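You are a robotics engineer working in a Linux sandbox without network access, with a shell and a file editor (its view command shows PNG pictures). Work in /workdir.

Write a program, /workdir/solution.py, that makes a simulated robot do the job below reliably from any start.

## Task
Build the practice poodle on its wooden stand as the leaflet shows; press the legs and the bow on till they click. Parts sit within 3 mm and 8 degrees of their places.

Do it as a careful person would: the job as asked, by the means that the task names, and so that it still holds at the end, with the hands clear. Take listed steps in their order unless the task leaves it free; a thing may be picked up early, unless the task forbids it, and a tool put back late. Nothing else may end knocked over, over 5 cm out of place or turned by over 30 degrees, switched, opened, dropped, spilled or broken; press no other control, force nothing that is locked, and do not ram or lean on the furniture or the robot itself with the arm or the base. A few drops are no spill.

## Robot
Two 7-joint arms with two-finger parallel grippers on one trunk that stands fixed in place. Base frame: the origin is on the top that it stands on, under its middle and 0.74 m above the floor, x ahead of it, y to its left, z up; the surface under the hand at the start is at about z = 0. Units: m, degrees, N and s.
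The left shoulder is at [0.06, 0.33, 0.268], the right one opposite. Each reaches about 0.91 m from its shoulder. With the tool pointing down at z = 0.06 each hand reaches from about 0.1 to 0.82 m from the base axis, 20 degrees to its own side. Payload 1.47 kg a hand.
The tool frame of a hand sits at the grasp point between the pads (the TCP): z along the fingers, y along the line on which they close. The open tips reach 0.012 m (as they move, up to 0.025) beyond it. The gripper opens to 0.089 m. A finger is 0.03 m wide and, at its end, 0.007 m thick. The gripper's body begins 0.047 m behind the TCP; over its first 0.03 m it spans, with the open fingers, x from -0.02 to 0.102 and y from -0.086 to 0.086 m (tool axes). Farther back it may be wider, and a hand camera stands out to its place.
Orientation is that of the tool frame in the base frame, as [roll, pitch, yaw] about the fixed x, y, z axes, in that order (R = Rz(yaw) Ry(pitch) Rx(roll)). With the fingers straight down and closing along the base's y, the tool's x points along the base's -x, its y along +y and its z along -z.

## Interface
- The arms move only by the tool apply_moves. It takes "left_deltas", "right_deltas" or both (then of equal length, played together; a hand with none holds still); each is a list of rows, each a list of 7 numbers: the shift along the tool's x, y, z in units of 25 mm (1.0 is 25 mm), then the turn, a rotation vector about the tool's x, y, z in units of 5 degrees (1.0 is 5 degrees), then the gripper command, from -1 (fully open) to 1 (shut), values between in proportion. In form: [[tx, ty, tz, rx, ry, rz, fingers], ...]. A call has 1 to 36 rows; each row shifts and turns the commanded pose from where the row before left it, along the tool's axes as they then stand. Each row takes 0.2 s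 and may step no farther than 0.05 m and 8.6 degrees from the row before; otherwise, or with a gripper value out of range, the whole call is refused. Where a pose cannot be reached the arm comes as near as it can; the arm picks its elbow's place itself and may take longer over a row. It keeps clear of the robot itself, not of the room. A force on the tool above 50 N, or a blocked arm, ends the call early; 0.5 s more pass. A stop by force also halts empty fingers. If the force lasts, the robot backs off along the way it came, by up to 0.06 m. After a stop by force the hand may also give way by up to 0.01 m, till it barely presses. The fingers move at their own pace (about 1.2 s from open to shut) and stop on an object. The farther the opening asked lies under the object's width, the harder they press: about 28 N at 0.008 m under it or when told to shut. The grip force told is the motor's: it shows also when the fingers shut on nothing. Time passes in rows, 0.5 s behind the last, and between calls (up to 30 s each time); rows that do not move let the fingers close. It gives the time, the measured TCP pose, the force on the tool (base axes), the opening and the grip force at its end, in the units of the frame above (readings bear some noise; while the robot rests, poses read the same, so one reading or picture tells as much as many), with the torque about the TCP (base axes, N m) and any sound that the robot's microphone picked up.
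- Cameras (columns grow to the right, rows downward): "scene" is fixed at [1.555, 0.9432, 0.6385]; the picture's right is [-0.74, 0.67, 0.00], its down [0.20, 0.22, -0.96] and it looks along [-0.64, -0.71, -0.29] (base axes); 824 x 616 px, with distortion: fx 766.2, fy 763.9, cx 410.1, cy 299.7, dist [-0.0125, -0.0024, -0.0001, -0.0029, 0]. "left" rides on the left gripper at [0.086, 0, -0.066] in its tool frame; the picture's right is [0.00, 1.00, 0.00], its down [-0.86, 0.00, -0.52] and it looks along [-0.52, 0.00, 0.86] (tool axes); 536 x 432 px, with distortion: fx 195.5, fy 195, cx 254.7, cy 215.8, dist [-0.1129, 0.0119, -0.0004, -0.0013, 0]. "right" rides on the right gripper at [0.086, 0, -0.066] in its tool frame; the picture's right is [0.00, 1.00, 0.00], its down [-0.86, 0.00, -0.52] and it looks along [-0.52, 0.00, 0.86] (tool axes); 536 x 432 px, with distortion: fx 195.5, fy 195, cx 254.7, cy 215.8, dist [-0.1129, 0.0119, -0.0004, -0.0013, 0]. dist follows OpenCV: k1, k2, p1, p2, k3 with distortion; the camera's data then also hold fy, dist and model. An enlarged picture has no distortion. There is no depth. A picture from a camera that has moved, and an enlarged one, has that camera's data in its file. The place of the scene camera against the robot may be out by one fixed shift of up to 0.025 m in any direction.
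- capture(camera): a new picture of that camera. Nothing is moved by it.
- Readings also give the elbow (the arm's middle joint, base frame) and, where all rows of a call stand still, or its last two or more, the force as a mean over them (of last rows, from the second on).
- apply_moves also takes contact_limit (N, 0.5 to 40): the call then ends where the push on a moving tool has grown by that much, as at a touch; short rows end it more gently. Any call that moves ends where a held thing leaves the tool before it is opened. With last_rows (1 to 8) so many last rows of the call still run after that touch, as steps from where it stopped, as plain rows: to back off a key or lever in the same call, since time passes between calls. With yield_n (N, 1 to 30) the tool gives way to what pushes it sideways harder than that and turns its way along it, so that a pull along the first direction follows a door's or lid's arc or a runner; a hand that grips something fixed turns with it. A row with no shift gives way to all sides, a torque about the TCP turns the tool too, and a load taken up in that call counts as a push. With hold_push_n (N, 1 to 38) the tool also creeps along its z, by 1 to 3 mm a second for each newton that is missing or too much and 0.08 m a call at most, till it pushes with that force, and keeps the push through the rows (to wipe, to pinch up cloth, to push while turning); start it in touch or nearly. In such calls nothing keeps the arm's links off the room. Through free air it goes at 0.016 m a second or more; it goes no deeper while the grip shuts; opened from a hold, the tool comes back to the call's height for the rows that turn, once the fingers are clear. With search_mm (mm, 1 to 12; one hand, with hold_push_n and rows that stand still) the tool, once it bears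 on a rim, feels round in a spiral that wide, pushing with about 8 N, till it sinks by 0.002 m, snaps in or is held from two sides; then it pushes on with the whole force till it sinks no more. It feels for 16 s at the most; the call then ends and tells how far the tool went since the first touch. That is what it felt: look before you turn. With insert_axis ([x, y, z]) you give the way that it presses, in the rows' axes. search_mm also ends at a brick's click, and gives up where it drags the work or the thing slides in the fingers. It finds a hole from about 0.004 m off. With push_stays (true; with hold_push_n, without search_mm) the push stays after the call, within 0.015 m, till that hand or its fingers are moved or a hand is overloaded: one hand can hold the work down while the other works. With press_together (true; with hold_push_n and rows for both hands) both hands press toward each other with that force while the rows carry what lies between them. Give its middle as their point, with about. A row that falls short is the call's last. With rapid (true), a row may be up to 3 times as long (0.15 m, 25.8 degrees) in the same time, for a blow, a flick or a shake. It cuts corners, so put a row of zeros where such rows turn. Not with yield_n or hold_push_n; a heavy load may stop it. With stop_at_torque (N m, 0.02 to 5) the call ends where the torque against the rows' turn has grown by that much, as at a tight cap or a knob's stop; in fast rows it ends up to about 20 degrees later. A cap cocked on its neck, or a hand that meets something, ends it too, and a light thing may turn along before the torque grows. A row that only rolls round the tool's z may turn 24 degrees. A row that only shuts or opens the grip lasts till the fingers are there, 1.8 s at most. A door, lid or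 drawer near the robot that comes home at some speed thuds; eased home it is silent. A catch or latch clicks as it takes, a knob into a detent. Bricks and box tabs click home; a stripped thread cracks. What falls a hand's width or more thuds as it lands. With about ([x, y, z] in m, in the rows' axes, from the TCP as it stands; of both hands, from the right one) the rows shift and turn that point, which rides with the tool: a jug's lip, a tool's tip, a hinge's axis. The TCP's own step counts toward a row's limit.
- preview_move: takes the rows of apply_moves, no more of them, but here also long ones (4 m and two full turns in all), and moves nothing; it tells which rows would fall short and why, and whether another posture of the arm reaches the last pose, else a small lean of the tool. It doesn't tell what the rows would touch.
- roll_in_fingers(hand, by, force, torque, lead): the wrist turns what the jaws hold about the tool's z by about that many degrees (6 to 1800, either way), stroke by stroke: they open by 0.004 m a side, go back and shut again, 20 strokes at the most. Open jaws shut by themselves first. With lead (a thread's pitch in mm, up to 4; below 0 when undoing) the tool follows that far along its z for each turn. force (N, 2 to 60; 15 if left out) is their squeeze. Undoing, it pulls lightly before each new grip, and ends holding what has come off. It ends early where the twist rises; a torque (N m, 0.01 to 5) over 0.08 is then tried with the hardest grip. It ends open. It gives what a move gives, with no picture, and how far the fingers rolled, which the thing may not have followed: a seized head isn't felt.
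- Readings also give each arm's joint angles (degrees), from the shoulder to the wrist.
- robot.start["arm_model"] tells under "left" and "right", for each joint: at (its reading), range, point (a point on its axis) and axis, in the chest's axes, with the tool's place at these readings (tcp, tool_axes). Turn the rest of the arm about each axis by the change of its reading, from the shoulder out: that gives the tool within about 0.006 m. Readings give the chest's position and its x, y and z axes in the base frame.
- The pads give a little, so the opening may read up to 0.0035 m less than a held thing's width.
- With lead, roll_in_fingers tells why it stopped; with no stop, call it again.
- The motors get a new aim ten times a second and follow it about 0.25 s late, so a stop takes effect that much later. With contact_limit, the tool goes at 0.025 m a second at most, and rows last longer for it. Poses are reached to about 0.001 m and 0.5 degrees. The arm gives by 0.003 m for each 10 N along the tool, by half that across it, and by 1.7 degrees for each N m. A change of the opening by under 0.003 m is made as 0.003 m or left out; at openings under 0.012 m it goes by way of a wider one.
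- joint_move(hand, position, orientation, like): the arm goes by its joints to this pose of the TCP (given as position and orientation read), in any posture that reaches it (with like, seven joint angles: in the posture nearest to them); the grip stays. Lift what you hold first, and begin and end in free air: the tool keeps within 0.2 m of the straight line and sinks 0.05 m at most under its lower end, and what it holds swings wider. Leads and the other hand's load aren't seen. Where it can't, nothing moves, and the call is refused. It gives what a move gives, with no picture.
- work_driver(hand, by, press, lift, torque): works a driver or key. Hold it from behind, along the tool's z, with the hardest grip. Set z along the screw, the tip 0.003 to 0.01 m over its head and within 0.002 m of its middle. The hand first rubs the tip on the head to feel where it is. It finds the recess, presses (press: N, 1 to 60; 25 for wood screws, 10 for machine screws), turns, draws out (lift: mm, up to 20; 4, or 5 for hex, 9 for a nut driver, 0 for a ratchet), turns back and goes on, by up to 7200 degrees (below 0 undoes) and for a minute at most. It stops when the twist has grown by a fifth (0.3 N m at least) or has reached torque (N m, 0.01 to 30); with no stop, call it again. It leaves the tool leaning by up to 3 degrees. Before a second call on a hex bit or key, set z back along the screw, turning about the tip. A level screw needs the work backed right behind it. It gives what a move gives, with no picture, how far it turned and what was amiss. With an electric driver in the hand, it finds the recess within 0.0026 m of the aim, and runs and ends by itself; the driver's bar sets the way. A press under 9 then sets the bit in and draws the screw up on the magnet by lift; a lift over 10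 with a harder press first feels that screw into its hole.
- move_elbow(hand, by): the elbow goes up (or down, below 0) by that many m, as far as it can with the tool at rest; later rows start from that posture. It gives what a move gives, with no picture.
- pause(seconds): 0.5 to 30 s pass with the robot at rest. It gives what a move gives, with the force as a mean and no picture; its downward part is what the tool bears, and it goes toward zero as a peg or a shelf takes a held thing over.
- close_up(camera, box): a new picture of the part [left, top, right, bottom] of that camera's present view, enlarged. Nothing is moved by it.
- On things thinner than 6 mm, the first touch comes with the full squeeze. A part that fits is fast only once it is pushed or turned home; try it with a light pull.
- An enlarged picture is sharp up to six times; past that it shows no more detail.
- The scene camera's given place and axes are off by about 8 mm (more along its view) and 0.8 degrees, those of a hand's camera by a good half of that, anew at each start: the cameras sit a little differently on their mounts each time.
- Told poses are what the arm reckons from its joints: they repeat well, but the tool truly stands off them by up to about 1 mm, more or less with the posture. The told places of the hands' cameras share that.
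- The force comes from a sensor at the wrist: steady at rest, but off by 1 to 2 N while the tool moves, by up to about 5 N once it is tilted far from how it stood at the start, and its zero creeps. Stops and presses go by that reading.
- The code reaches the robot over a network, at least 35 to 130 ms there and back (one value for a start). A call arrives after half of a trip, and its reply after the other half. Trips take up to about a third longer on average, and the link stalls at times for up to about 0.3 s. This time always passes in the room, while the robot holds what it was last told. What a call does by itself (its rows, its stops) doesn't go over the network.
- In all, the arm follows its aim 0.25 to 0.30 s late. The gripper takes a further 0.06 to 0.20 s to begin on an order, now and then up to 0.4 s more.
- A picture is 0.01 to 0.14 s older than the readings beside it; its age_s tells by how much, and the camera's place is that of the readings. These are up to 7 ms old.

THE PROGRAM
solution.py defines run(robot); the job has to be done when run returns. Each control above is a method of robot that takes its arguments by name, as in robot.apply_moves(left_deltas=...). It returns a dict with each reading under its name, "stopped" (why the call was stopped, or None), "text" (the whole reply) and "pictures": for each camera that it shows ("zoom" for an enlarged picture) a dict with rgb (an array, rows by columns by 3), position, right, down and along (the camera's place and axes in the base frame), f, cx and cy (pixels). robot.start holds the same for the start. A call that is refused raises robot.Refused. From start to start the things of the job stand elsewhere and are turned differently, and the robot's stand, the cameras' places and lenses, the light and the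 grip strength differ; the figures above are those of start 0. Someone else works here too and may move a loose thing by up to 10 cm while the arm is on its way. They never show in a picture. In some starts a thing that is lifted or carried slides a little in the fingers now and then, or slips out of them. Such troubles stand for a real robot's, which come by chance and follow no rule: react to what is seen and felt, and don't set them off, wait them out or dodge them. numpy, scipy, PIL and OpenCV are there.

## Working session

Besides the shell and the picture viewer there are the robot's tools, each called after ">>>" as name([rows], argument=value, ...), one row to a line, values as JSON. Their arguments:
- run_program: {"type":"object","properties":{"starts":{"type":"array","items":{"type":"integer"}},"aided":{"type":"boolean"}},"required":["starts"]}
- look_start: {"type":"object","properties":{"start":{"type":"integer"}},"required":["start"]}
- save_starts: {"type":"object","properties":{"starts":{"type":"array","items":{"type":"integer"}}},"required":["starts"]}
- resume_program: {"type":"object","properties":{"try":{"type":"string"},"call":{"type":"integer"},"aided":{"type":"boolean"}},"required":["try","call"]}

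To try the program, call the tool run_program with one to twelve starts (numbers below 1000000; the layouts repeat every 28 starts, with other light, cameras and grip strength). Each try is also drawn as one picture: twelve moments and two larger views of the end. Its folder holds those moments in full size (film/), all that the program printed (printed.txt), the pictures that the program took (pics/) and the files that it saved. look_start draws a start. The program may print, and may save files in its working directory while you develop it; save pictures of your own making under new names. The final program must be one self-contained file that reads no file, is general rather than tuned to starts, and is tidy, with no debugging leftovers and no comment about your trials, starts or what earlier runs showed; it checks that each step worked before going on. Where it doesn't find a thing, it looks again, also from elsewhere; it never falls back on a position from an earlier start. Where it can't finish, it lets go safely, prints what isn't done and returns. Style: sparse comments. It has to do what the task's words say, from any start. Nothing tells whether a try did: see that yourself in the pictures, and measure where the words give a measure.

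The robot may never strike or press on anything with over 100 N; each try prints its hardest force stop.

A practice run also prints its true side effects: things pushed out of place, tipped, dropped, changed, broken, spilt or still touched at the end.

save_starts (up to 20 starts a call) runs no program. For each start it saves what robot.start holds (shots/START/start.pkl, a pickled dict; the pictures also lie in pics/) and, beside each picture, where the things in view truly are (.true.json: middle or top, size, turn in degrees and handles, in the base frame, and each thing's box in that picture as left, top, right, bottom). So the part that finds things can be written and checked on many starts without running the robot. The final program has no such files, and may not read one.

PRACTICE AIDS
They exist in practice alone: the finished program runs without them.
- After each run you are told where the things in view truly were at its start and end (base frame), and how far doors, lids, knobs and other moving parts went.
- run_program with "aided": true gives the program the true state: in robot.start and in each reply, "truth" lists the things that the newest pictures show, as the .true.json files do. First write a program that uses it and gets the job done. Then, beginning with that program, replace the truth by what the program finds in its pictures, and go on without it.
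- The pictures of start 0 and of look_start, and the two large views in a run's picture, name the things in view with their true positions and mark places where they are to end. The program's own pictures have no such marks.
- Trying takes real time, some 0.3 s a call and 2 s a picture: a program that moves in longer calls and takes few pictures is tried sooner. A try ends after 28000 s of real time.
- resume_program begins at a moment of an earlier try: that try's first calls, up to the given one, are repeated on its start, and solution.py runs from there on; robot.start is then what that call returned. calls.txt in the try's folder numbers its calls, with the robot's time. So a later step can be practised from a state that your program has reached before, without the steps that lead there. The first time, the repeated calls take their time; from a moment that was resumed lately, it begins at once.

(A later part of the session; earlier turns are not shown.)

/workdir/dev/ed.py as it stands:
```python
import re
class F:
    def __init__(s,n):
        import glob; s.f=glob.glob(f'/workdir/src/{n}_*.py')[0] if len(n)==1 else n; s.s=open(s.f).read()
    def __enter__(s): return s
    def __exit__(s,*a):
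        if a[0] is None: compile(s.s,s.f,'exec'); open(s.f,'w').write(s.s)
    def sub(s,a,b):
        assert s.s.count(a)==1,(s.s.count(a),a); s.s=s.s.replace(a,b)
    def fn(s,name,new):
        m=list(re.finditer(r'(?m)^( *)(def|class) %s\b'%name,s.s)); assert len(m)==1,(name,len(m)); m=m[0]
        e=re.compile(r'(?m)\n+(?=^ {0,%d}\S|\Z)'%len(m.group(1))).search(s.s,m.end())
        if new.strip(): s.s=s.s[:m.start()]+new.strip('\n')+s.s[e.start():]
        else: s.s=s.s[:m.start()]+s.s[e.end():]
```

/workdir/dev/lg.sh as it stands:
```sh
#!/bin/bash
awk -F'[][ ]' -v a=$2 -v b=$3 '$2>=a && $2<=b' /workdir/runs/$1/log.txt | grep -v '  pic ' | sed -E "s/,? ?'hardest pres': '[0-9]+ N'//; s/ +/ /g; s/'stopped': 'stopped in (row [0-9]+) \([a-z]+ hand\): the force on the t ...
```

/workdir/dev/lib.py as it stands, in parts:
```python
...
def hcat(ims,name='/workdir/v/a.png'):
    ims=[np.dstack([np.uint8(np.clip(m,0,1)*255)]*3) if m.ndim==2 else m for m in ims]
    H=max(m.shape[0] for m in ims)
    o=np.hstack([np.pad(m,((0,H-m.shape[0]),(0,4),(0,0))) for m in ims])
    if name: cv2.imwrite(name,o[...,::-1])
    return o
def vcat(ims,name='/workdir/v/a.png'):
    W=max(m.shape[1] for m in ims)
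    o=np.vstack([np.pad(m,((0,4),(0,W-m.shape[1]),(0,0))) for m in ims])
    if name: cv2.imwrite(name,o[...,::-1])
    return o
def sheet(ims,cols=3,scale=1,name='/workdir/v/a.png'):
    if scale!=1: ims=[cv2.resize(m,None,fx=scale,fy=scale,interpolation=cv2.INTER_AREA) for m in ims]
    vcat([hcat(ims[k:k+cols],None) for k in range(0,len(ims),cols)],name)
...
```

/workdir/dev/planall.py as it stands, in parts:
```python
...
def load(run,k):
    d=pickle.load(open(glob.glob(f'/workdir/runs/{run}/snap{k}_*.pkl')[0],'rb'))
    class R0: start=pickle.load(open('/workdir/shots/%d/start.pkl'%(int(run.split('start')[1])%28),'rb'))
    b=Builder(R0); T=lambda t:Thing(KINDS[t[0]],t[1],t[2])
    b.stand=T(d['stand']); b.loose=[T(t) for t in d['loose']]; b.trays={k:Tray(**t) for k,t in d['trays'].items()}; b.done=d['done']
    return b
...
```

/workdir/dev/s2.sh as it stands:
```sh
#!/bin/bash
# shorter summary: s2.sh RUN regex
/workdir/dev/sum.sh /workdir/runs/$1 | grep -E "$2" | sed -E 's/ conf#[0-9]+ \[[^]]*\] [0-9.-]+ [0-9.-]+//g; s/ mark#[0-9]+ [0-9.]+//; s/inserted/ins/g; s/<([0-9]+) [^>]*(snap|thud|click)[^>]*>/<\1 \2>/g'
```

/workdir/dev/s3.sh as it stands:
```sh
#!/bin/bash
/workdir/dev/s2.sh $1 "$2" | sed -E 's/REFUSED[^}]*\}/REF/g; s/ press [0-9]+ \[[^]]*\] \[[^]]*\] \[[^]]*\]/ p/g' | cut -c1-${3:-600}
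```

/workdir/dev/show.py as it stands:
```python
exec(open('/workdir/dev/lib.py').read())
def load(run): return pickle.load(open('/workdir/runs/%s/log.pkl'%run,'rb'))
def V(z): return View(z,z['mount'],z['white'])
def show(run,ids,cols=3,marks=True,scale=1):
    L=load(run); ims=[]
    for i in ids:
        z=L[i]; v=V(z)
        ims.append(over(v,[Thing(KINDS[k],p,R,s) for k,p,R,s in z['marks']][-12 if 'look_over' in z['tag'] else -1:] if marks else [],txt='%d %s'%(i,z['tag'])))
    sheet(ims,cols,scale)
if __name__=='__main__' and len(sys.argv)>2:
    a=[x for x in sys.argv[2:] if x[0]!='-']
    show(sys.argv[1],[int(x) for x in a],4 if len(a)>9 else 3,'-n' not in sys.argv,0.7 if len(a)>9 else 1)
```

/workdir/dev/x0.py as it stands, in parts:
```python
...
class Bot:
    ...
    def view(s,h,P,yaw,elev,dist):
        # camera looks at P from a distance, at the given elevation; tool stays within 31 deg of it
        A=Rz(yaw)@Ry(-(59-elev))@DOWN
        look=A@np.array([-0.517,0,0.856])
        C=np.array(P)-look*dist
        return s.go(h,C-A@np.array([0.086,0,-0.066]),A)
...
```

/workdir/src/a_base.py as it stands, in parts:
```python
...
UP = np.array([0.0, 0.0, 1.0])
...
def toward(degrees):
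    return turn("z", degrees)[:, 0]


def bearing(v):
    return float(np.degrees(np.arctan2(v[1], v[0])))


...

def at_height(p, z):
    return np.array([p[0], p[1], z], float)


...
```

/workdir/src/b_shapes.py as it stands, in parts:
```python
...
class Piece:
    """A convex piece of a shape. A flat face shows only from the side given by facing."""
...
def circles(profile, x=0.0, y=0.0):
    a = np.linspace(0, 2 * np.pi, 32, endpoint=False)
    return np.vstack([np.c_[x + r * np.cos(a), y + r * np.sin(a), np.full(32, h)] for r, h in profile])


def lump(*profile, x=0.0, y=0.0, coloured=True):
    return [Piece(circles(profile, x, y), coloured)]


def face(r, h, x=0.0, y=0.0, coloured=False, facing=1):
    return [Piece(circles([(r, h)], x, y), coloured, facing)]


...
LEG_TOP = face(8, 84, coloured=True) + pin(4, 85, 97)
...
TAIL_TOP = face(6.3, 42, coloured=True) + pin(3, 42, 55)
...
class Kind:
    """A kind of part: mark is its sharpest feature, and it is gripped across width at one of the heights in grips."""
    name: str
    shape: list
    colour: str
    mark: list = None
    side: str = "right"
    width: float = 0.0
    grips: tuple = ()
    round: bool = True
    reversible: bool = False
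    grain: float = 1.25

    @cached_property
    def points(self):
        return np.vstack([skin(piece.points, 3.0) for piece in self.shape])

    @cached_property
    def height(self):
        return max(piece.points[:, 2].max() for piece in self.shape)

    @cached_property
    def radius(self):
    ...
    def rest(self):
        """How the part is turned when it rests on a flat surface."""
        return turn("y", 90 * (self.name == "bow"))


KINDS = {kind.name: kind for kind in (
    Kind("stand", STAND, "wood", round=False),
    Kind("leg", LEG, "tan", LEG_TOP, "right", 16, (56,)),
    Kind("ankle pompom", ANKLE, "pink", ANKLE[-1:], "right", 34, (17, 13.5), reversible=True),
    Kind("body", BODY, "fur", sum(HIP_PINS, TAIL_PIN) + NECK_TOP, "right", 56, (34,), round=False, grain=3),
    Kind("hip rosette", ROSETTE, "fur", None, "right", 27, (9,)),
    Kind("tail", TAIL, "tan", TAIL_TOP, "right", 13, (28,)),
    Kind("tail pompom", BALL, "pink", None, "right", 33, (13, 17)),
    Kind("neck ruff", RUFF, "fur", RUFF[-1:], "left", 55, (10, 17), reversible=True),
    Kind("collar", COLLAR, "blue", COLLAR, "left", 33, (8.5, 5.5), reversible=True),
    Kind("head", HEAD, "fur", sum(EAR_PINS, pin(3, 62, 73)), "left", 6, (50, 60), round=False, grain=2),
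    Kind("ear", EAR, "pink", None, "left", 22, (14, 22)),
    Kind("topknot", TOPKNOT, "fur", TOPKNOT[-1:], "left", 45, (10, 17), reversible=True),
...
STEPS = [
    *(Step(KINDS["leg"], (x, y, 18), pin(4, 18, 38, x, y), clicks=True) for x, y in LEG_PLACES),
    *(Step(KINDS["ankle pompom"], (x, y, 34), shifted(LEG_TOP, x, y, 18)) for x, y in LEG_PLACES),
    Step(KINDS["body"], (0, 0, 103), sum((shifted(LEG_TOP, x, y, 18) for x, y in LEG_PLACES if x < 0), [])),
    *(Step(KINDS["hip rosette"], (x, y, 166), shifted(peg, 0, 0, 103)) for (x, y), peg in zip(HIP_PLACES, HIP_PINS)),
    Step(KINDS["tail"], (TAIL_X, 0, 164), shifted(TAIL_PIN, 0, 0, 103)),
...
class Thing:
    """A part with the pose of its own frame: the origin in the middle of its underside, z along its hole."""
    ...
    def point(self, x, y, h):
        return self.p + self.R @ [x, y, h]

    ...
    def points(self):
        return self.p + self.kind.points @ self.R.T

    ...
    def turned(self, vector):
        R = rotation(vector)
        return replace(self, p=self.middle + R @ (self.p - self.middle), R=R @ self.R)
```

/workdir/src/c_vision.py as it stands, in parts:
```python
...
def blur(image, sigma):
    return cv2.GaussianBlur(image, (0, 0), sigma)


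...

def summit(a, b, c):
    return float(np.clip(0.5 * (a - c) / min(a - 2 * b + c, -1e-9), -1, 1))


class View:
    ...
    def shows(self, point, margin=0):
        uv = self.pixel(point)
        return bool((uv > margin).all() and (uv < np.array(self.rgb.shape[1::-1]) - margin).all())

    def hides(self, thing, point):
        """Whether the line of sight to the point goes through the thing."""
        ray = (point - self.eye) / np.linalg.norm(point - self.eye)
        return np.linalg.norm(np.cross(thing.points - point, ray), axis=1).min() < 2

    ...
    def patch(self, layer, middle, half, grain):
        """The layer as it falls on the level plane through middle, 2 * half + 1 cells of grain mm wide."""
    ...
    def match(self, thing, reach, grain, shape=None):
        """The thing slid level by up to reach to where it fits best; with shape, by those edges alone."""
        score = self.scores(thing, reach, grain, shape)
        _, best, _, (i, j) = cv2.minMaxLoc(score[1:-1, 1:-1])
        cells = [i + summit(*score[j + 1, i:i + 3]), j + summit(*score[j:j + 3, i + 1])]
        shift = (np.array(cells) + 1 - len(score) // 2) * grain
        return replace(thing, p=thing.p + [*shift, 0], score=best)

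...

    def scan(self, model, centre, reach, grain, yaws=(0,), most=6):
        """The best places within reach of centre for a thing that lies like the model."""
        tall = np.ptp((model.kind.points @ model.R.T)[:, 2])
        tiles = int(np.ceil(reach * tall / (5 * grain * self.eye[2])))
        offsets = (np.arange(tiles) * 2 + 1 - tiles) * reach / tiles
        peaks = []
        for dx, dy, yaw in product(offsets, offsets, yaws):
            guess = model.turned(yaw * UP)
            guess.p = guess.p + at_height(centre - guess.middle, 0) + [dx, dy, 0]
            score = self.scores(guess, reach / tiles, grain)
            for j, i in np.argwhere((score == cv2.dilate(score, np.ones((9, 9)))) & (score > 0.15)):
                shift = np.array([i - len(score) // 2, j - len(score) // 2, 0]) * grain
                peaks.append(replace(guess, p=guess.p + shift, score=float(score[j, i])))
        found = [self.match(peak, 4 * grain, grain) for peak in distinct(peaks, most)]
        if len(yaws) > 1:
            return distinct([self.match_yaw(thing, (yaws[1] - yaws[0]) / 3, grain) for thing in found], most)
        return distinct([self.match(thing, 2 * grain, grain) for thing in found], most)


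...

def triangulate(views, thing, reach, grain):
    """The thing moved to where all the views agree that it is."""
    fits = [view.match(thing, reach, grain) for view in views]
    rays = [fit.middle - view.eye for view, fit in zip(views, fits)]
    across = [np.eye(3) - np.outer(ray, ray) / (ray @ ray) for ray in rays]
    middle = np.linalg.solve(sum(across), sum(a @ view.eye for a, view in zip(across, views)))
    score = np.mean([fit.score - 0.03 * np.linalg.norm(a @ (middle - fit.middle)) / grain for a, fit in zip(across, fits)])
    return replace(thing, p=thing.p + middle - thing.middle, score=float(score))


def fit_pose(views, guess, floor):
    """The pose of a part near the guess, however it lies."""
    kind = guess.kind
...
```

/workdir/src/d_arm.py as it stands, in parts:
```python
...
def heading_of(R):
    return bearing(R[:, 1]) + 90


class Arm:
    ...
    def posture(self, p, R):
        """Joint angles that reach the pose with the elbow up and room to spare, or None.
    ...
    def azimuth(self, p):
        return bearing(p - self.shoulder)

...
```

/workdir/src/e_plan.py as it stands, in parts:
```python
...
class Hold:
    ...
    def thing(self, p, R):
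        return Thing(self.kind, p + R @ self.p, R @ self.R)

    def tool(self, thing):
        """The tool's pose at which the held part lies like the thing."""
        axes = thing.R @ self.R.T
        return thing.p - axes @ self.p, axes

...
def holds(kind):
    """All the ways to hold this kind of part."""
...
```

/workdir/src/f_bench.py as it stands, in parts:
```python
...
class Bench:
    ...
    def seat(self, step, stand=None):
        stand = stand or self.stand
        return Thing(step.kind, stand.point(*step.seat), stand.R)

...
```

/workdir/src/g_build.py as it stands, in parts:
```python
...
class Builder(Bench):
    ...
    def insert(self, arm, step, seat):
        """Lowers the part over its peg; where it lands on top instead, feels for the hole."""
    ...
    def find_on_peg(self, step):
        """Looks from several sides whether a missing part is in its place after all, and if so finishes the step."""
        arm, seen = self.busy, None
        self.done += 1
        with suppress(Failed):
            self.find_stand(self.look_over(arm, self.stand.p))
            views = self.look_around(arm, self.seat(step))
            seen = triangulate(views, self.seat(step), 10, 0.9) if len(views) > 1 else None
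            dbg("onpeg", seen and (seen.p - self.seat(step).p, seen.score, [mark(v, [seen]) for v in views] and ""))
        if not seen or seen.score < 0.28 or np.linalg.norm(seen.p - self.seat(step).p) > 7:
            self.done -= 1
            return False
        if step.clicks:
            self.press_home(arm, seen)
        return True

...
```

```bash
cd /workdir && dev/lg.sh 024_start10 276 292 200 | grep -E "seen|joint" | cut -c1-210; python dev/show.py 024_start10 85 86 88; cp v/a.png v/b.png; python dev/show.py 024_start19 108 111 112 113 114 128 -n;  python - <<'E'
import sys; sys.path.insert(0,'dev')
from planall import *
b=load('024_start10',8); arm=b.arms['right']; t=[t for t in b.loose if t.kind.name=='body'][0]
h=holds(t.kind)[0]; p,R=h.tool(t); print(p,heading_of(R),arm.azimuth(p))
for dz in (0,50,115,160,200): print(dz,arm.posture(p+dz*UP,R), b.arms['left'].posture(p+dz*UP,R))
p,R=h.tool(b.seat(STEPS[8])); print(arm.posture(p,R),arm.azimuth(p))
E
```

```text
[276 378] seen 83 confirm [-1.4 1.7 0.6] 0.39 | body [ 373.2 -233.8 4. ] 87.3 s0.39
[279 386] r joint 0 [474.6 152.3 238.4] [180.0, 23.6, -88.4] F [0.2, 0.0, -1.2] w 56.0 24.6 [44, 20, 0, 94, 22, 50, 120] 
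[280 386] seen 84 track | stand [476.6 80. 0. ] 91.5 s0.30
[281 386] seen 85 peg [-0.3 2.9] | stand [475.5 101.8 0. ] 91.6 s0.19
[283 393] r joint 0 [397.5 19.1 419.7] [-180.0, -10.0, 45.6] F [-0.2, 0.0, -1.2] w 56.0 24.7 [15, -5, 28, 93, 3, 81, -1] 
[284 393] seen 86 stand | stand [272.9 74.2 0. ] 144.7 s0.26 | stand [300.1 66. 0. ] 145.4 s0.05 | stand [300.2 66.4 0. ] -35.0 s0.05
[285 396] r joint 0 [298.6 67.3 238.4] [179.9, 23.7, -34.1] F [0.0, 0.1, -1.1] w 56.0 24.8 [17, 0, 30, 116, 25, 68, 72] 
[286 396] seen 87 track | stand [314.9 45.2 0. ] 145.3 s0.00
[287 396] seen 88 peg [0.3 2.6] | stand [300.4 68.7 0. ] 145.4 s0.03
[289 397] seen 89 peg [ 1.5 -4.3] | stand [301.6 61.7 0. ] 145.4 s0.03Traceback (most recent call last):
  File "<stdin>", line 3, in <module>
IndexError: list index out of range
```

View /workdir/v/b.png

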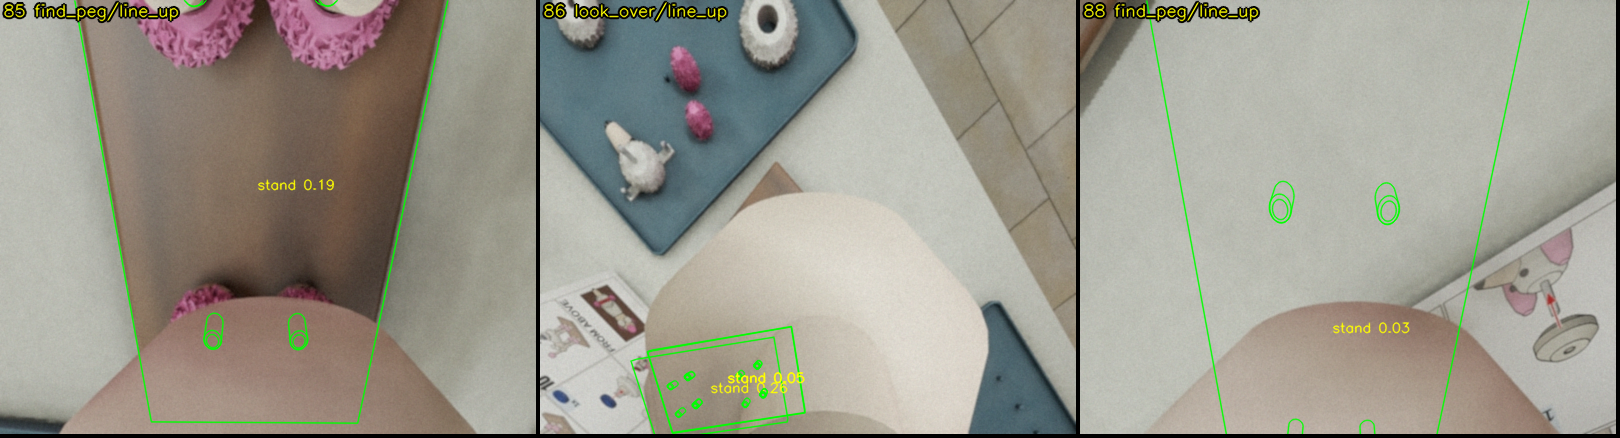

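View /workdir/v/a.png

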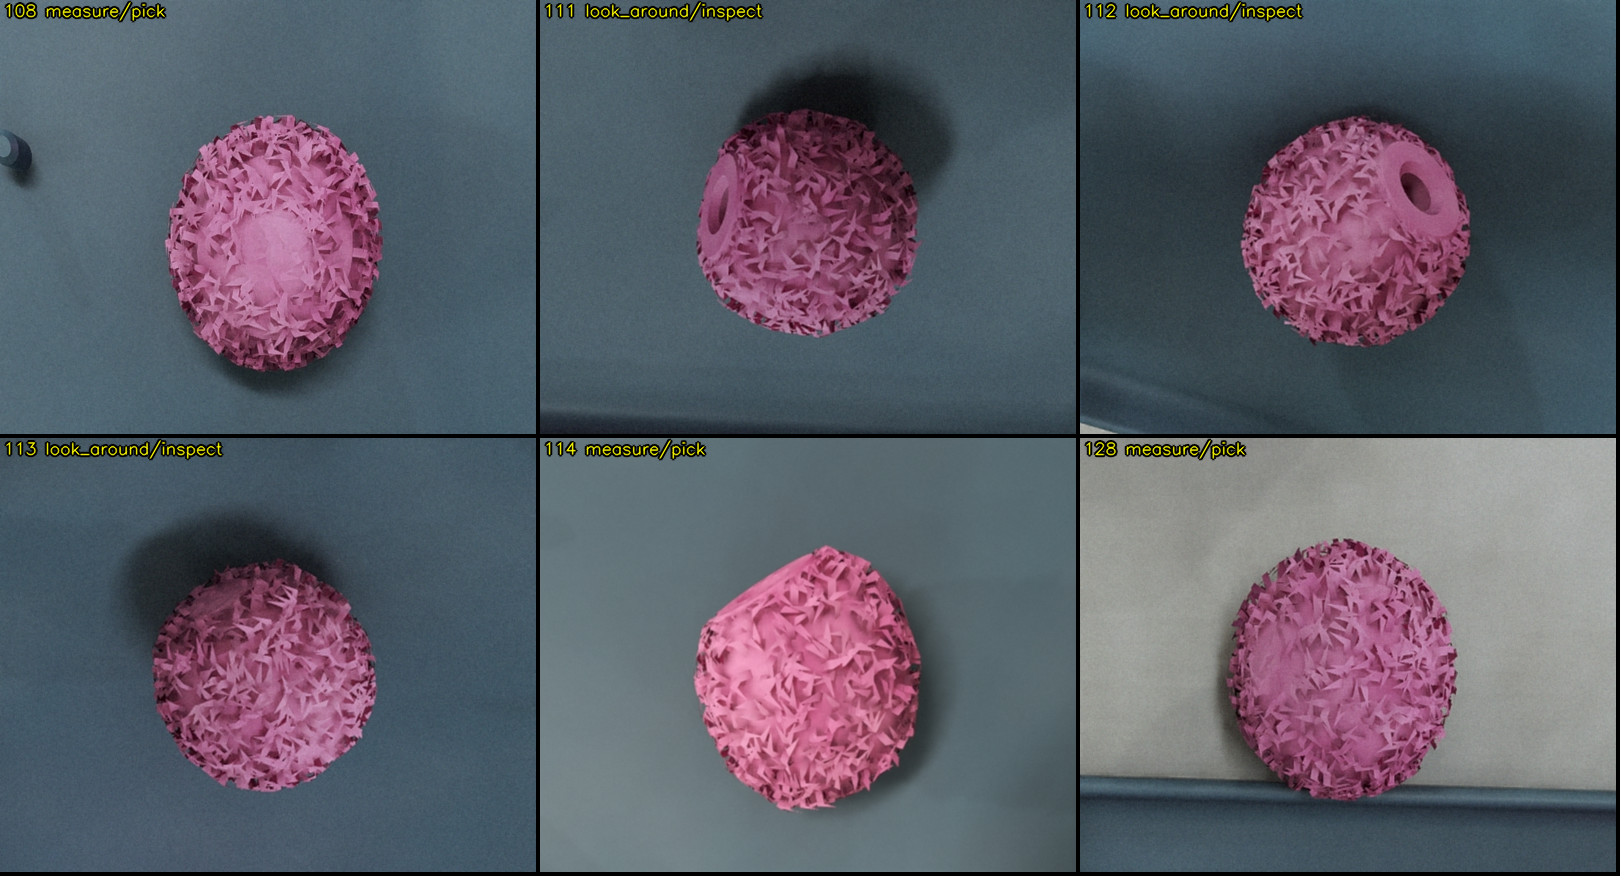

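```bash
cd /workdir && cat dev/show.py; python dev/show.py 024_start17 25 26 28 77 78 80 -n; dev/lg.sh 024_start17 40 49 170 | grep -v seen; grep -n "thud" runs/024_start17/log.txt | cut -c1-120; dev/s3.sh 024_start17 "^0 leg@(50|185)" 5000 | sed -E 's/.*(plan)/\1/' | cut -c1-400
```

```text
exec(open('/workdir/dev/lib.py').read())
def load(run): return pickle.load(open('/workdir/runs/%s/log.pkl'%run,'rb'))
def V(z): return View(z,z['mount'],z['white'])
def show(run,ids,cols=3,marks=True,scale=1):
    L=load(run); ims=[]
    for i in ids:
        z=L[i]; v=V(z)
        ims.append(over(v,[Thing(KINDS[k],p,R,s) for k,p,R,s in z['marks']][-12 if 'look_over' in z['tag'] else -1:] if marks else [],txt='%d %s'%(i,z['tag'])))
    sheet(ims,cols,scale)
if __name__=='__main__' and len(sys.argv)>2:
    a=[x for x in sys.argv[2:] if x[0]!='-']
    show(sys.argv[1],[int(x) for x in a],4 if len(a)>9 else 3,'-n' not in sys.argv,0.7 if len(a)>9 else 1)
[41 62] r apply 11 {cl5} [ 631.5 -224.1 78.6] [-179.8, 0.0, 30.0] F [-0.4, -0.2, -0.3] w 24.8 0.1 [8, 31, 2, 99, -1, 49, -18] 
[43 63] r apply 1  [ 631.7 -224.1 78.9] [-179.9, 0.0, 30.0] F [-0.4, 0.0, -0.2] w 16.0 23.5 [8, 31, 2, 99, -1, 49, -18] 
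[43 63] hold [-0.1 -0.2 -0.1] 16.0
[44 65] r apply 7  [ 631.7 -224.1 156.1] [-179.9, 0.0, 30.0] F [-0.2, -0.6, -0.6] w 16.0 23.9 [8, 25, 2, 95, -1, 59, -18] 
[45 67] r joint 0 [463.1 -3.5 154.7] [-180.0, 0.2, 36.1] F [-0.4, -0.2, -0.6] w 16.0 23.8 [39, 13, 0, 112, 0, 54, 2] 
[48 69] r apply 8  [533.7 47.3 155.8] [-179.9, 0.2, 36.1] F [0.1, -0.3, 0.2] w 6.0 0.1 [38, 30, 0, 88, 0, 62, 2] {'stopped': 'stopped in row 8 (right hand): the held thin
[48 69] TROUBLE stopped in row 8 (right hand): the held thing left the tool; the commanded pose is now the measured one
[49 70] r apply 1  [533.6 47.3 155.8] [-179.9, 0.2, 36.1] F [-0.1, 0.1, -0.1] w 24.8 0.1 [38, 30, 0, 88, 0, 62, 2] 
plan right True 0.0 [0. 0. 75.] clear [17.8, 24.9] meas#66 0.76 hold [-0.4 -0. -0.2] 16.0 peg#70 [0.1 -1.1] 0.80 peg#71 [-5.5 2.3] 0.18 TROUBLE the right arm fell short
plan right True 0.0 [0. 0. 75.] clear [17.7, 24.9] meas#119 0.78 hold [0.5 -0.2 -0.1] 16.0 peg#123 [-0.1 -2.2] 0.80 peg#124 [-0.2 -2. ] 0.73 ins [-0.1 0.4 17.3] ins [0.5 0.4 1.2] chec#125 [-0.7 0.1] 0.0 0.48 touch [0.1 0.2 1.8] p <332 snap> p
```

View /workdir/v/a.png

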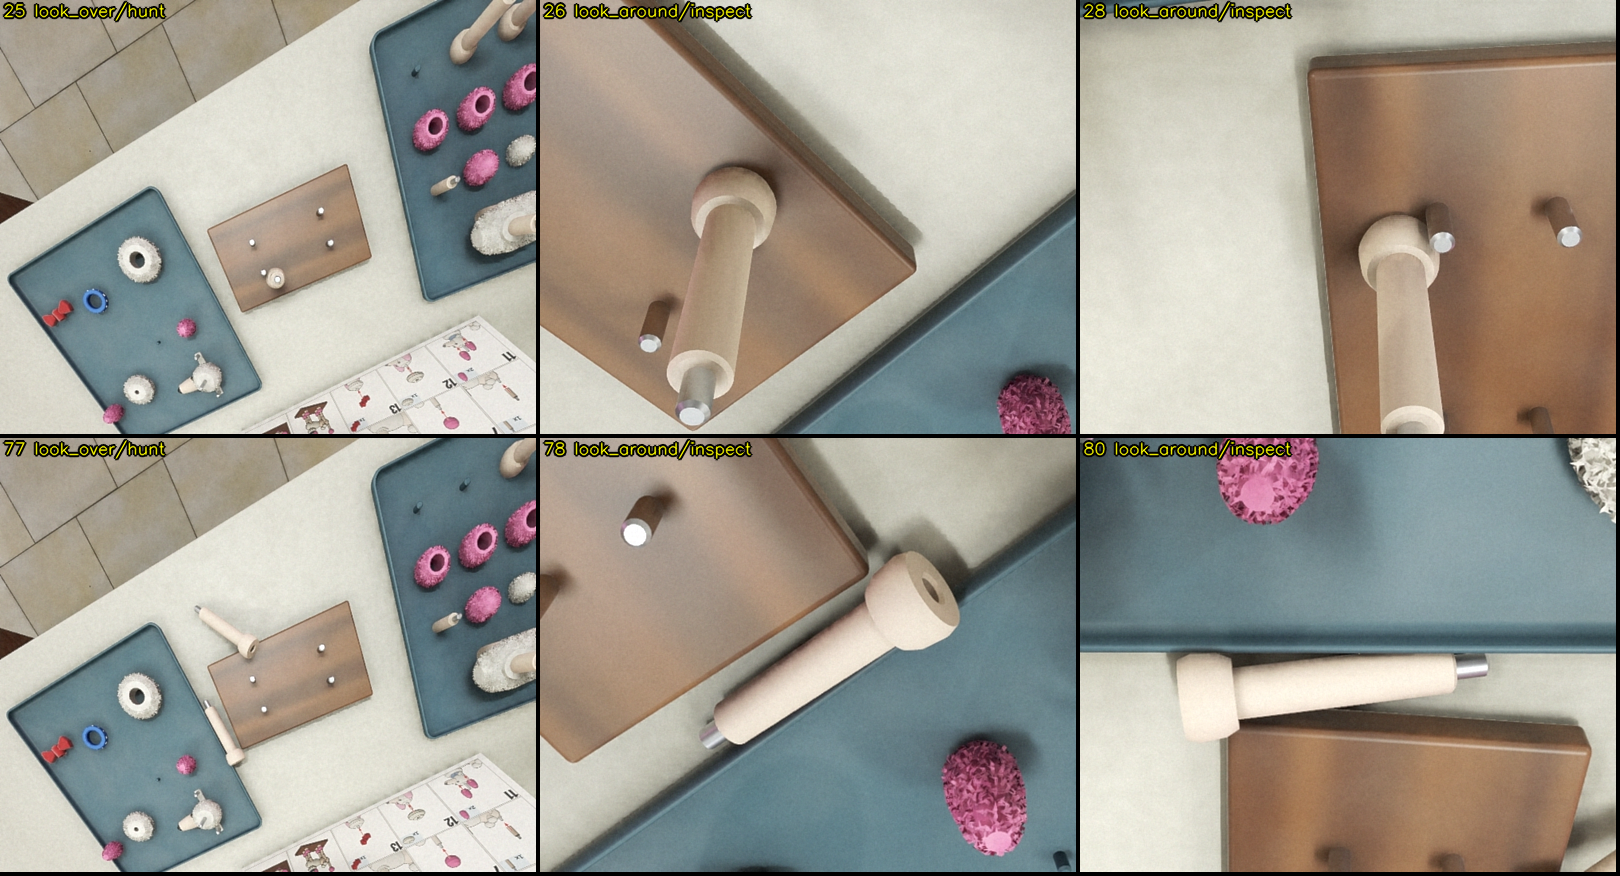

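```bash
cd /workdir && sed -i "s/glob.glob(f'\/workdir\/runs\/{run}\/snap{k}_\*.pkl')\[0\]/min(glob.glob(f'\/workdir\/runs\/{run}\/snap{k}_*.pkl'),key=lambda f:int(f[:-4].split('_')[-1]))/" dev/planall.py && python - <<'E'
import sys; sys.path.insert(0,'dev')
from planall import *
b=load('024_start10',8); arm=b.arms['right']; t=[t for t in b.loose if t.kind.name=='body'][0]
h=holds(t.kind)[0]; p,R=h.tool(t); print(p,heading_of(R),arm.azimuth(p))
for dz in (0,50,115,160,200): print(dz,arm.posture(p+dz*UP,R), b.arms['left'].posture(p+dz*UP,R))
E
grep -h " stand | " runs/02[24]*/log.txt runs/01[6-9]*/log.txt | awk -F'[][ ]' '$2>40' | sed -E 's/.*seen [0-9]+ stand//; s/\| stand \[[^]]*\] [0-9.-]+//g' | tr '\n' ';'; echo; grep -h "inserted" runs/02[24]*/log.txt | sed -E 's/.* ([-0-9.]+) *\]$/\1/' | awk '$1<-1.5' | tr '\n' ' '; echo; grep -h " peg " runs/02[24]*/log.txt | sed -E 's/.* s//' | awk '{h[int($1*10)]++} END{for(i=0;i<10;i++) printf "%d:%d ",i,h[i]}'; python - <<'E'
import cv2
a=cv2.imread('/workdir/start0/pics/000_scene.png'); b=cv2.imread(sorted(__import__('glob').glob('/workdir/runs/024_start12/film/*'))[3])
import numpy as np
cv2.imwrite('/workdir/v/a.png',np.hstack([a[:500,150:750],cv2.resize(b[:,50:590],None,fx=1.25,fy=1.25)]))
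E
```

```text
[ 375.97 -226.27   53.61] 267.0395256497817 18.168245127783326
0 [ -1.83  -5.62  20.74 156.78   4.16  28.54 108.11] [ 60.4   44.24   0.    82.15   0.01  53.61 -32.56]
50 [-19.95 -18.09  39.69 154.17  17.49  41.28  97.95] [ 60.4   40.17   0.    80.41   0.    59.42 -32.56]
115 [-19.98 -27.96  36.66 148.69  19.73  56.    94.95] None
160 [-19.99 -31.77  33.99 143.63  18.98  64.8   94.45] None
200 [-20.   -33.49  31.72 138.36  17.77  71.86  94.52] None
  s0.26  s0.05  s0.05;  s0.70  s0.31  s0.33;  s0.26  s0.09  s0.08;  s0.58  s0.21  s0.24;  s0.30  s0.12  s0.12;  s0.54  s0.24  s0.22;  s0.81  s0.74  s0.76;  s0.78  s0.71  s0.72;  s0.44  s0.67  s0.34;  s0.49  s0.60  s0.36;  s0.52  s0.56  s0.36;  s0.53  s0.56  s0.36;  s0.52  s0.56  s0.37;  s0.49  s0.56  s0.36;  s0.53  s0.57  s0.38;  s0.34  s0.63  s0.26;
-1.7 -2.2 -1.6 -2.9 -3.7 -1.6 -8. -8.2 -7.6 -2. -1.7 -3.3 -1.7 -3.6 -1.8 -2. -2.8 -2.3 -2.6 -5.9 -2.6 
0:20 1:8 2:13 3:4 4:11 5:68 6:164 7:245 8:45 9:3 
```

View /workdir/v/a.png

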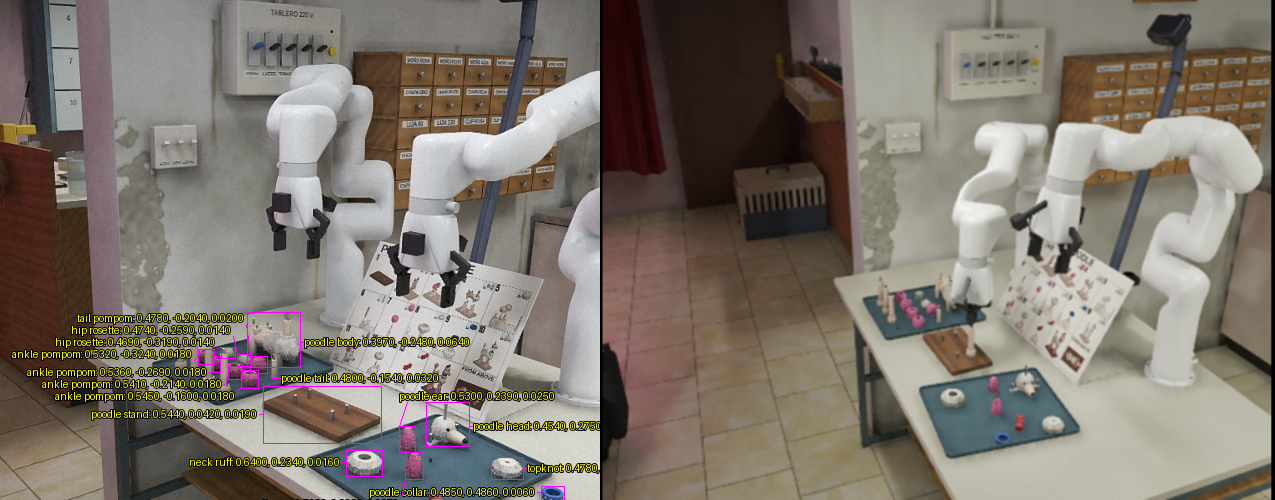

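```bash
cd /workdir && cp -r src dev/src_v2 && cat > /tmp/e4.py <<'E'
import sys; sys.path.insert(0,'dev')
from ed import F
with F('b') as f:
    f.sub('''def block(half_x''','''def underside(r, hole):
    return face(r, 0, coloured=True, facing=-1) + face(hole, 0.3, coloured=True, facing=-1)


def block(half_x''')
    f.sub("lump((8, 15.5), (8, 84)) + LEG_TOP","lump((8, 15.5), (8, 84)) + LEG_TOP + underside(12, 5)")
    f.sub("TAIL = lump((6.5, 0), (6.5, 41)) + TAIL_TOP","TAIL = lump((6.5, 0), (6.5, 41)) + TAIL_TOP + underside(6.3, 3.7)")
    f.sub("+ face(8.7, 26.5)","+ face(8.7, 26.5)")
    f.sub("(14.8, 28), (7.5, 32))","(14.8, 28), (7.5, 32)) + bald(6, 31.5) + underside(8.5, 4)")
    f.sub("(12.1, 17), (6.5, 20))","(12.1, 17), (6.5, 20)) + bald(5, 20) + underside(11, 4)")
    f.sub("(9.6, 35), (6.2, 41))","(9.6, 35), (6.2, 41)) + bald(4, 41) + underside(7, 4)")
    f.sub('''def underside(''','''def bald(r, h):
    return [Piece(circles([(r, h)]), facing=1, outlined=False)]


def underside(''')
    f.sub("    facing: int = 0\n","    facing: int = 0\n    outlined: bool = True\n")
E
python /tmp/e4.py; python - <<'E'
import sys; sys.path.insert(0,'/workdir/dev')
from show import *
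L=load('024_start19'); ims=[]
ids=[111,112,113,125,126,127]
for run,tag,kind in (('024_start12','measure','hip rosette'),('024_start13','measure','ear'),('024_start14','measure','tail pompom')):
    M=load(run); L.append([z for z in M if z['marks'] and z['marks'][0][0]==kind and tag in z['tag']][0]); ids.append(len(L)-1)
rows=[[],[],[]]
for i in ids:
    z=L[i]; v=V(z); k,p,R,s=z['marks'][0]; t=Thing(KINDS[k],p,R)
    for r,g in ((1,0.6),(2,1.2)):
        P=v.patch('tones',t.middle,int(28/g),g)[...,0]
        rough=np.sqrt(blur((P-blur(P,1.0))**2,1.2))
        if r==1: rows[0].append(cv2.resize((P-P.mean())*0.7+0.5,(170,170)))
        rows[r].append(cv2.resize(rough/0.06,(170,170),interpolation=0))
vcat([hcat(r,None) for r in rows])
E
```

```text
(no output)
```

View /workdir/v/a.png

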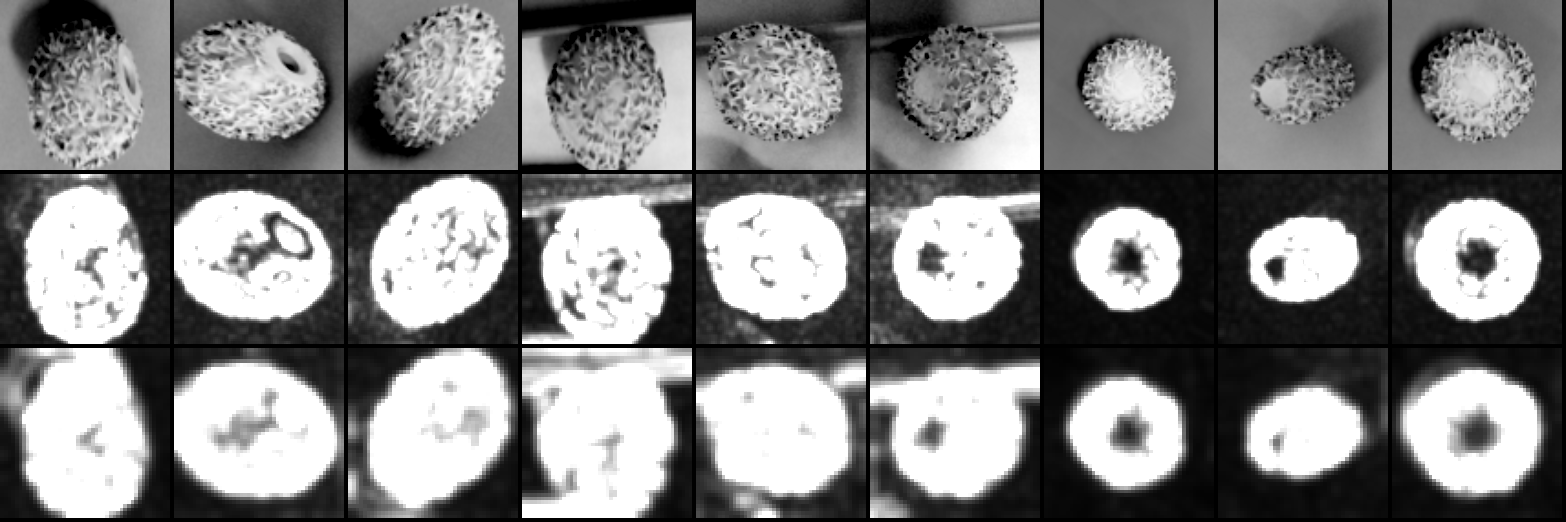

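```bash
cd /workdir && cp dev/src_v2/b_shapes.py src/ && cat > /tmp/e5.py <<'E'
import sys; sys.path.insert(0,'dev')
from ed import F
with F('a') as f:
    f.sub('''def at_height(''','''def unit(v):
    return v / max(np.linalg.norm(v), 1e-9)


def at_height(''')
with F('b') as f:
    f.sub('''    """A kind of part: mark is its sharpest feature, and it is gripped across width at one of the heights in grips."""
''','''    """A kind of part. Its sharpest feature is mark; foot gives the radii of its underside and of the hole there.

    It is put on held across width at one of the heights in grips; spare gives more heights and widths to shift it by.
    """
''')
    f.sub("    grain: float = 1.25\n","    grain: float = 1.25\n    foot: tuple = ()\n    spare: tuple = ()\n")
    f.sub('"right", 16, (56,)),','"right", 16, (56,), foot=(12.5, 5), spare=((36, 16), (74, 16), (8, 27))),')
    f.sub('"right", 27, (9,)),','"right", 27, (9,), foot=(11, 4)),')
    f.sub('"right", 13, (28,)),','"right", 13, (28,), foot=(6.5, 4), spare=((14, 13),)),')
    f.sub('"right", 33, (13, 17)),','"right", 33, (13, 17), foot=(8.5, 4)),')
    f.sub('"left", 22, (14, 22)),','"left", 22, (14, 22), foot=(7.5, 4)),')
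    f.sub('"left", 6, (50, 60), round=False, grain=2),','"left", 6, (50, 60), round=False, grain=2,\n         spare=((22, 42),)),')
    f.fn('tilt','''
    def upward(self):
        """Where the side points that is on top when the part rests."""
        return self.R @ self.kind.rest[2]

    @property
    def tilt(self):
        return float(np.degrees(np.arccos(np.clip(self.upward[2], -1, 1))))

    def righted(self, tilt=0.0):
        """The part turned back toward the way it rests, till so much tilt is left."""
        return self.turned(toward(bearing(self.upward) - 90) * (self.tilt - tilt))
''')
with F('c') as f:
    f.sub("        ray = (point - self.eye) / np.linalg.norm(point - self.eye)\n        return np.linalg.norm(np.cross(thing.points - point, ray), axis=1).min() < 2",
          "        return off_line(thing.points, self.eye, point) < 2")
    f.sub('''def summit(''','''def off_line(points, a, b):
    """How near the points come to the line through a and b."""
    return np.linalg.norm(np.cross(points - a, unit(b - a)), axis=1).min()


def summit(''')
    f.sub('''    def scan(self''','''    def details(self, thing):
        """Above 0 if a round part's ends show as they should from here, below 0 if they don't."""
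        kind, merit = thing.kind, 0.0
        top = thing.point(0, 0, kind.height)
        over, under = thing.R[:, 2] @ unit(self.eye - top), thing.R[:, 2] @ unit(thing.p - self.eye)
        if kind.foot and under > 0.3:
            rims = [piece for r in kind.foot for piece in face(r, 0, facing=0)]
            merit += under * (self.match(thing, 3, 0.4, rims).score - 0.25)
        if kind.colour == "tan" and self.shows(top):
            merit += self.match(thing, 3, 0.5, kind.mark).score - 0.35
        elif not kind.mark and over > 0.3:
            light = self.patch("tones", top, 20, 0.5)[..., 0]
            rough = np.abs(light - blur(light, 1.0))
            merit += over * (0.75 - min(rough[14:27, 14:27].mean() / (rough.mean() + 1e-6), 1))
        return merit

    def scan(self''')
    f.fn('triangulate','''
def triangulate(views, thing, reach, grain):
    """The thing moved to where all the views agree that it is."""
    fits = [view.match(thing, reach, grain) for view in views]
    rays = [unit(fit.middle - view.eye) for view, fit in zip(views, fits)]
    across = [np.eye(3) - np.outer(ray, ray) for ray in rays]
    weighted = [max(fit.score, 0.05) ** 3 * a for a, fit in zip(across, fits)]
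    middle = np.linalg.solve(sum(weighted), sum(a @ view.eye for a, view in zip(weighted, views)))
    misses = np.array([np.linalg.norm(a @ (middle - fit.middle)) for a, fit in zip(across, fits)])
    scores = [fit.score + 0.4 * view.details(fit) for view, fit in zip(views, fits)] - 0.03 * misses / grain
    return replace(thing, p=thing.p + middle - thing.middle, score=float(np.maximum(scores, 0).mean()))
''')
E
python /tmp/e5.py; cat > dev/refit.py <<'E'
# refits all inspections of a run offline
import sys; sys.path.insert(0,'/workdir/dev')
from show import *
import show
def groups(run):
    L=load(run); out=[]; i=0
    while i<len(L):
        if 'inspect' in L[i]['tag'] and L[i]['marks']:
            j=i
            while j<len(L) and 'inspect' in L[j]['tag'] and L[j]['marks'] and np.allclose(L[j]['marks'][0][1],L[i]['marks'][0][1]): j+=1
            out.append(list(range(i,j))); i=j
        else: i+=1
    return L,out
if __name__=='__main__':
    run=sys.argv[1]; L,G=groups(run); want=[int(a) for a in sys.argv[2:] if a[0]!='-']; ims=[]
    show.dbg=lambda *a:print(*[round(float(x),2) if not isinstance(x,str) else x for x in a],end=' ')
    for g in G:
        if want and g[0] not in want: continue
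        k,p,R,s=L[g[0]]['marks'][0]; old=Thing(KINDS[k],p,R); views=[V(L[i]) for i in g]; t0=time.time()
        low=old.points[:,2].min(); fl=min((0,4,18),key=lambda z:abs(z-low))
        print(g[0],k,end=' '); t=fit_pose(views,old,fl)
        tr=[(x['tilt'],np.array(x['centre'])*1000-t.middle) for i in g for x in (L[i]['truth'] or []) if k.split()[-1] in x['name'] and np.linalg.norm(np.array(x['centre'])*1000-t.middle)<25][:1]
        print('was %.2f/%.0f now'%(s,old.tilt),t.middle.round(),'%.2f/%.0f low %.1f'%(t.score,t.tilt,t.points[:,2].min()),np.array([v.details(t) for v in views]),*tr,'%.0fs'%(time.time()-t0))
        ims+=[over(v,[t],t.kind.shape+[pc for r in t.kind.foot for pc in face(r,0,facing=-1)]+face(2,t.kind.height),txt=str(i),label=False) for v,i in zip(views,g)]+[0*views[0].rgb]*(4-len(g))
    if '-v' in sys.argv: sheet(ims,8,0.37)
E
sed -i "s/^if __name__=='__main__' and len(sys.argv)>2/if __name__=='__main__' and len(sys.argv)>2/" dev/show.py; python dev/refit.py 024_start19; python dev/refit.py 024_start17 26 29 36 39 46 50 78 81 98
```

```text
111 tail pompom fit 0.77 1.7 0.89 was 0.83/0 now [ 414. -222.   21.] 0.89/102 low 2.5 [ 0.12  0.07 -0.03] 4s
125 tail pompom fit 0.77 1.57 0.92 was 0.82/0 now [ 567. -147.   18.] 0.92/39 low -1.5 [0.09 0.   0.48] 4s
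26 leg fit 0.43 2.85 0.43 was 0.42/0 now [517.  36.  66.] 0.43/0 low 18.0 [0.33 0.08 0.  ] 4s
29 leg fit 0.16 31.61 0.28 was 0.37/87 now [ 542. -100.    7.] 0.28/95 low -3.7 [0.   0.02 0.  ] 5s
36 leg fit 0.12 -11.42 0.3 was 0.39/83 now [591. -60.  10.] 0.30/88 low -4.7 [-0.05 -0.28 -0.31] 5s
39 leg fit 0.12 30.81 0.25 was 0.35/95 now [484. -44.   5.] 0.25/90 low -8.4 [-0.08 -0.28 -0.28] 5s
46 leg fit 0.13 -3.53 0.31 was 0.36/90 now [569.  87.  12.] 0.31/86 low -5.0 [0.   0.06 0.  ] 4s
50 leg fit 0.52 2.18 0.52 was 0.41/0 now [517.  37.  66.] 0.52/0 low 18.0 [0.29 0.09 0.32] 5s
78 leg fit 0.16 29.4 0.46 was 0.50/98 now [539. 116.  13.] 0.46/102 low -2.0 [-0.11  0.03 -0.2 ] 5s
81 leg fit 0.05 -16.48 0.28 was 0.36/88 now [ 542. -100.    7.] 0.28/97 low -5.0 [0. 0. 0.] 5s
98 leg fit 0.13 -0.82 0.43 was 0.43/110 now [644.  42.  19.] 0.43/108 low 0.5 [ 0.1  -0.04  0.  ] 5s
```

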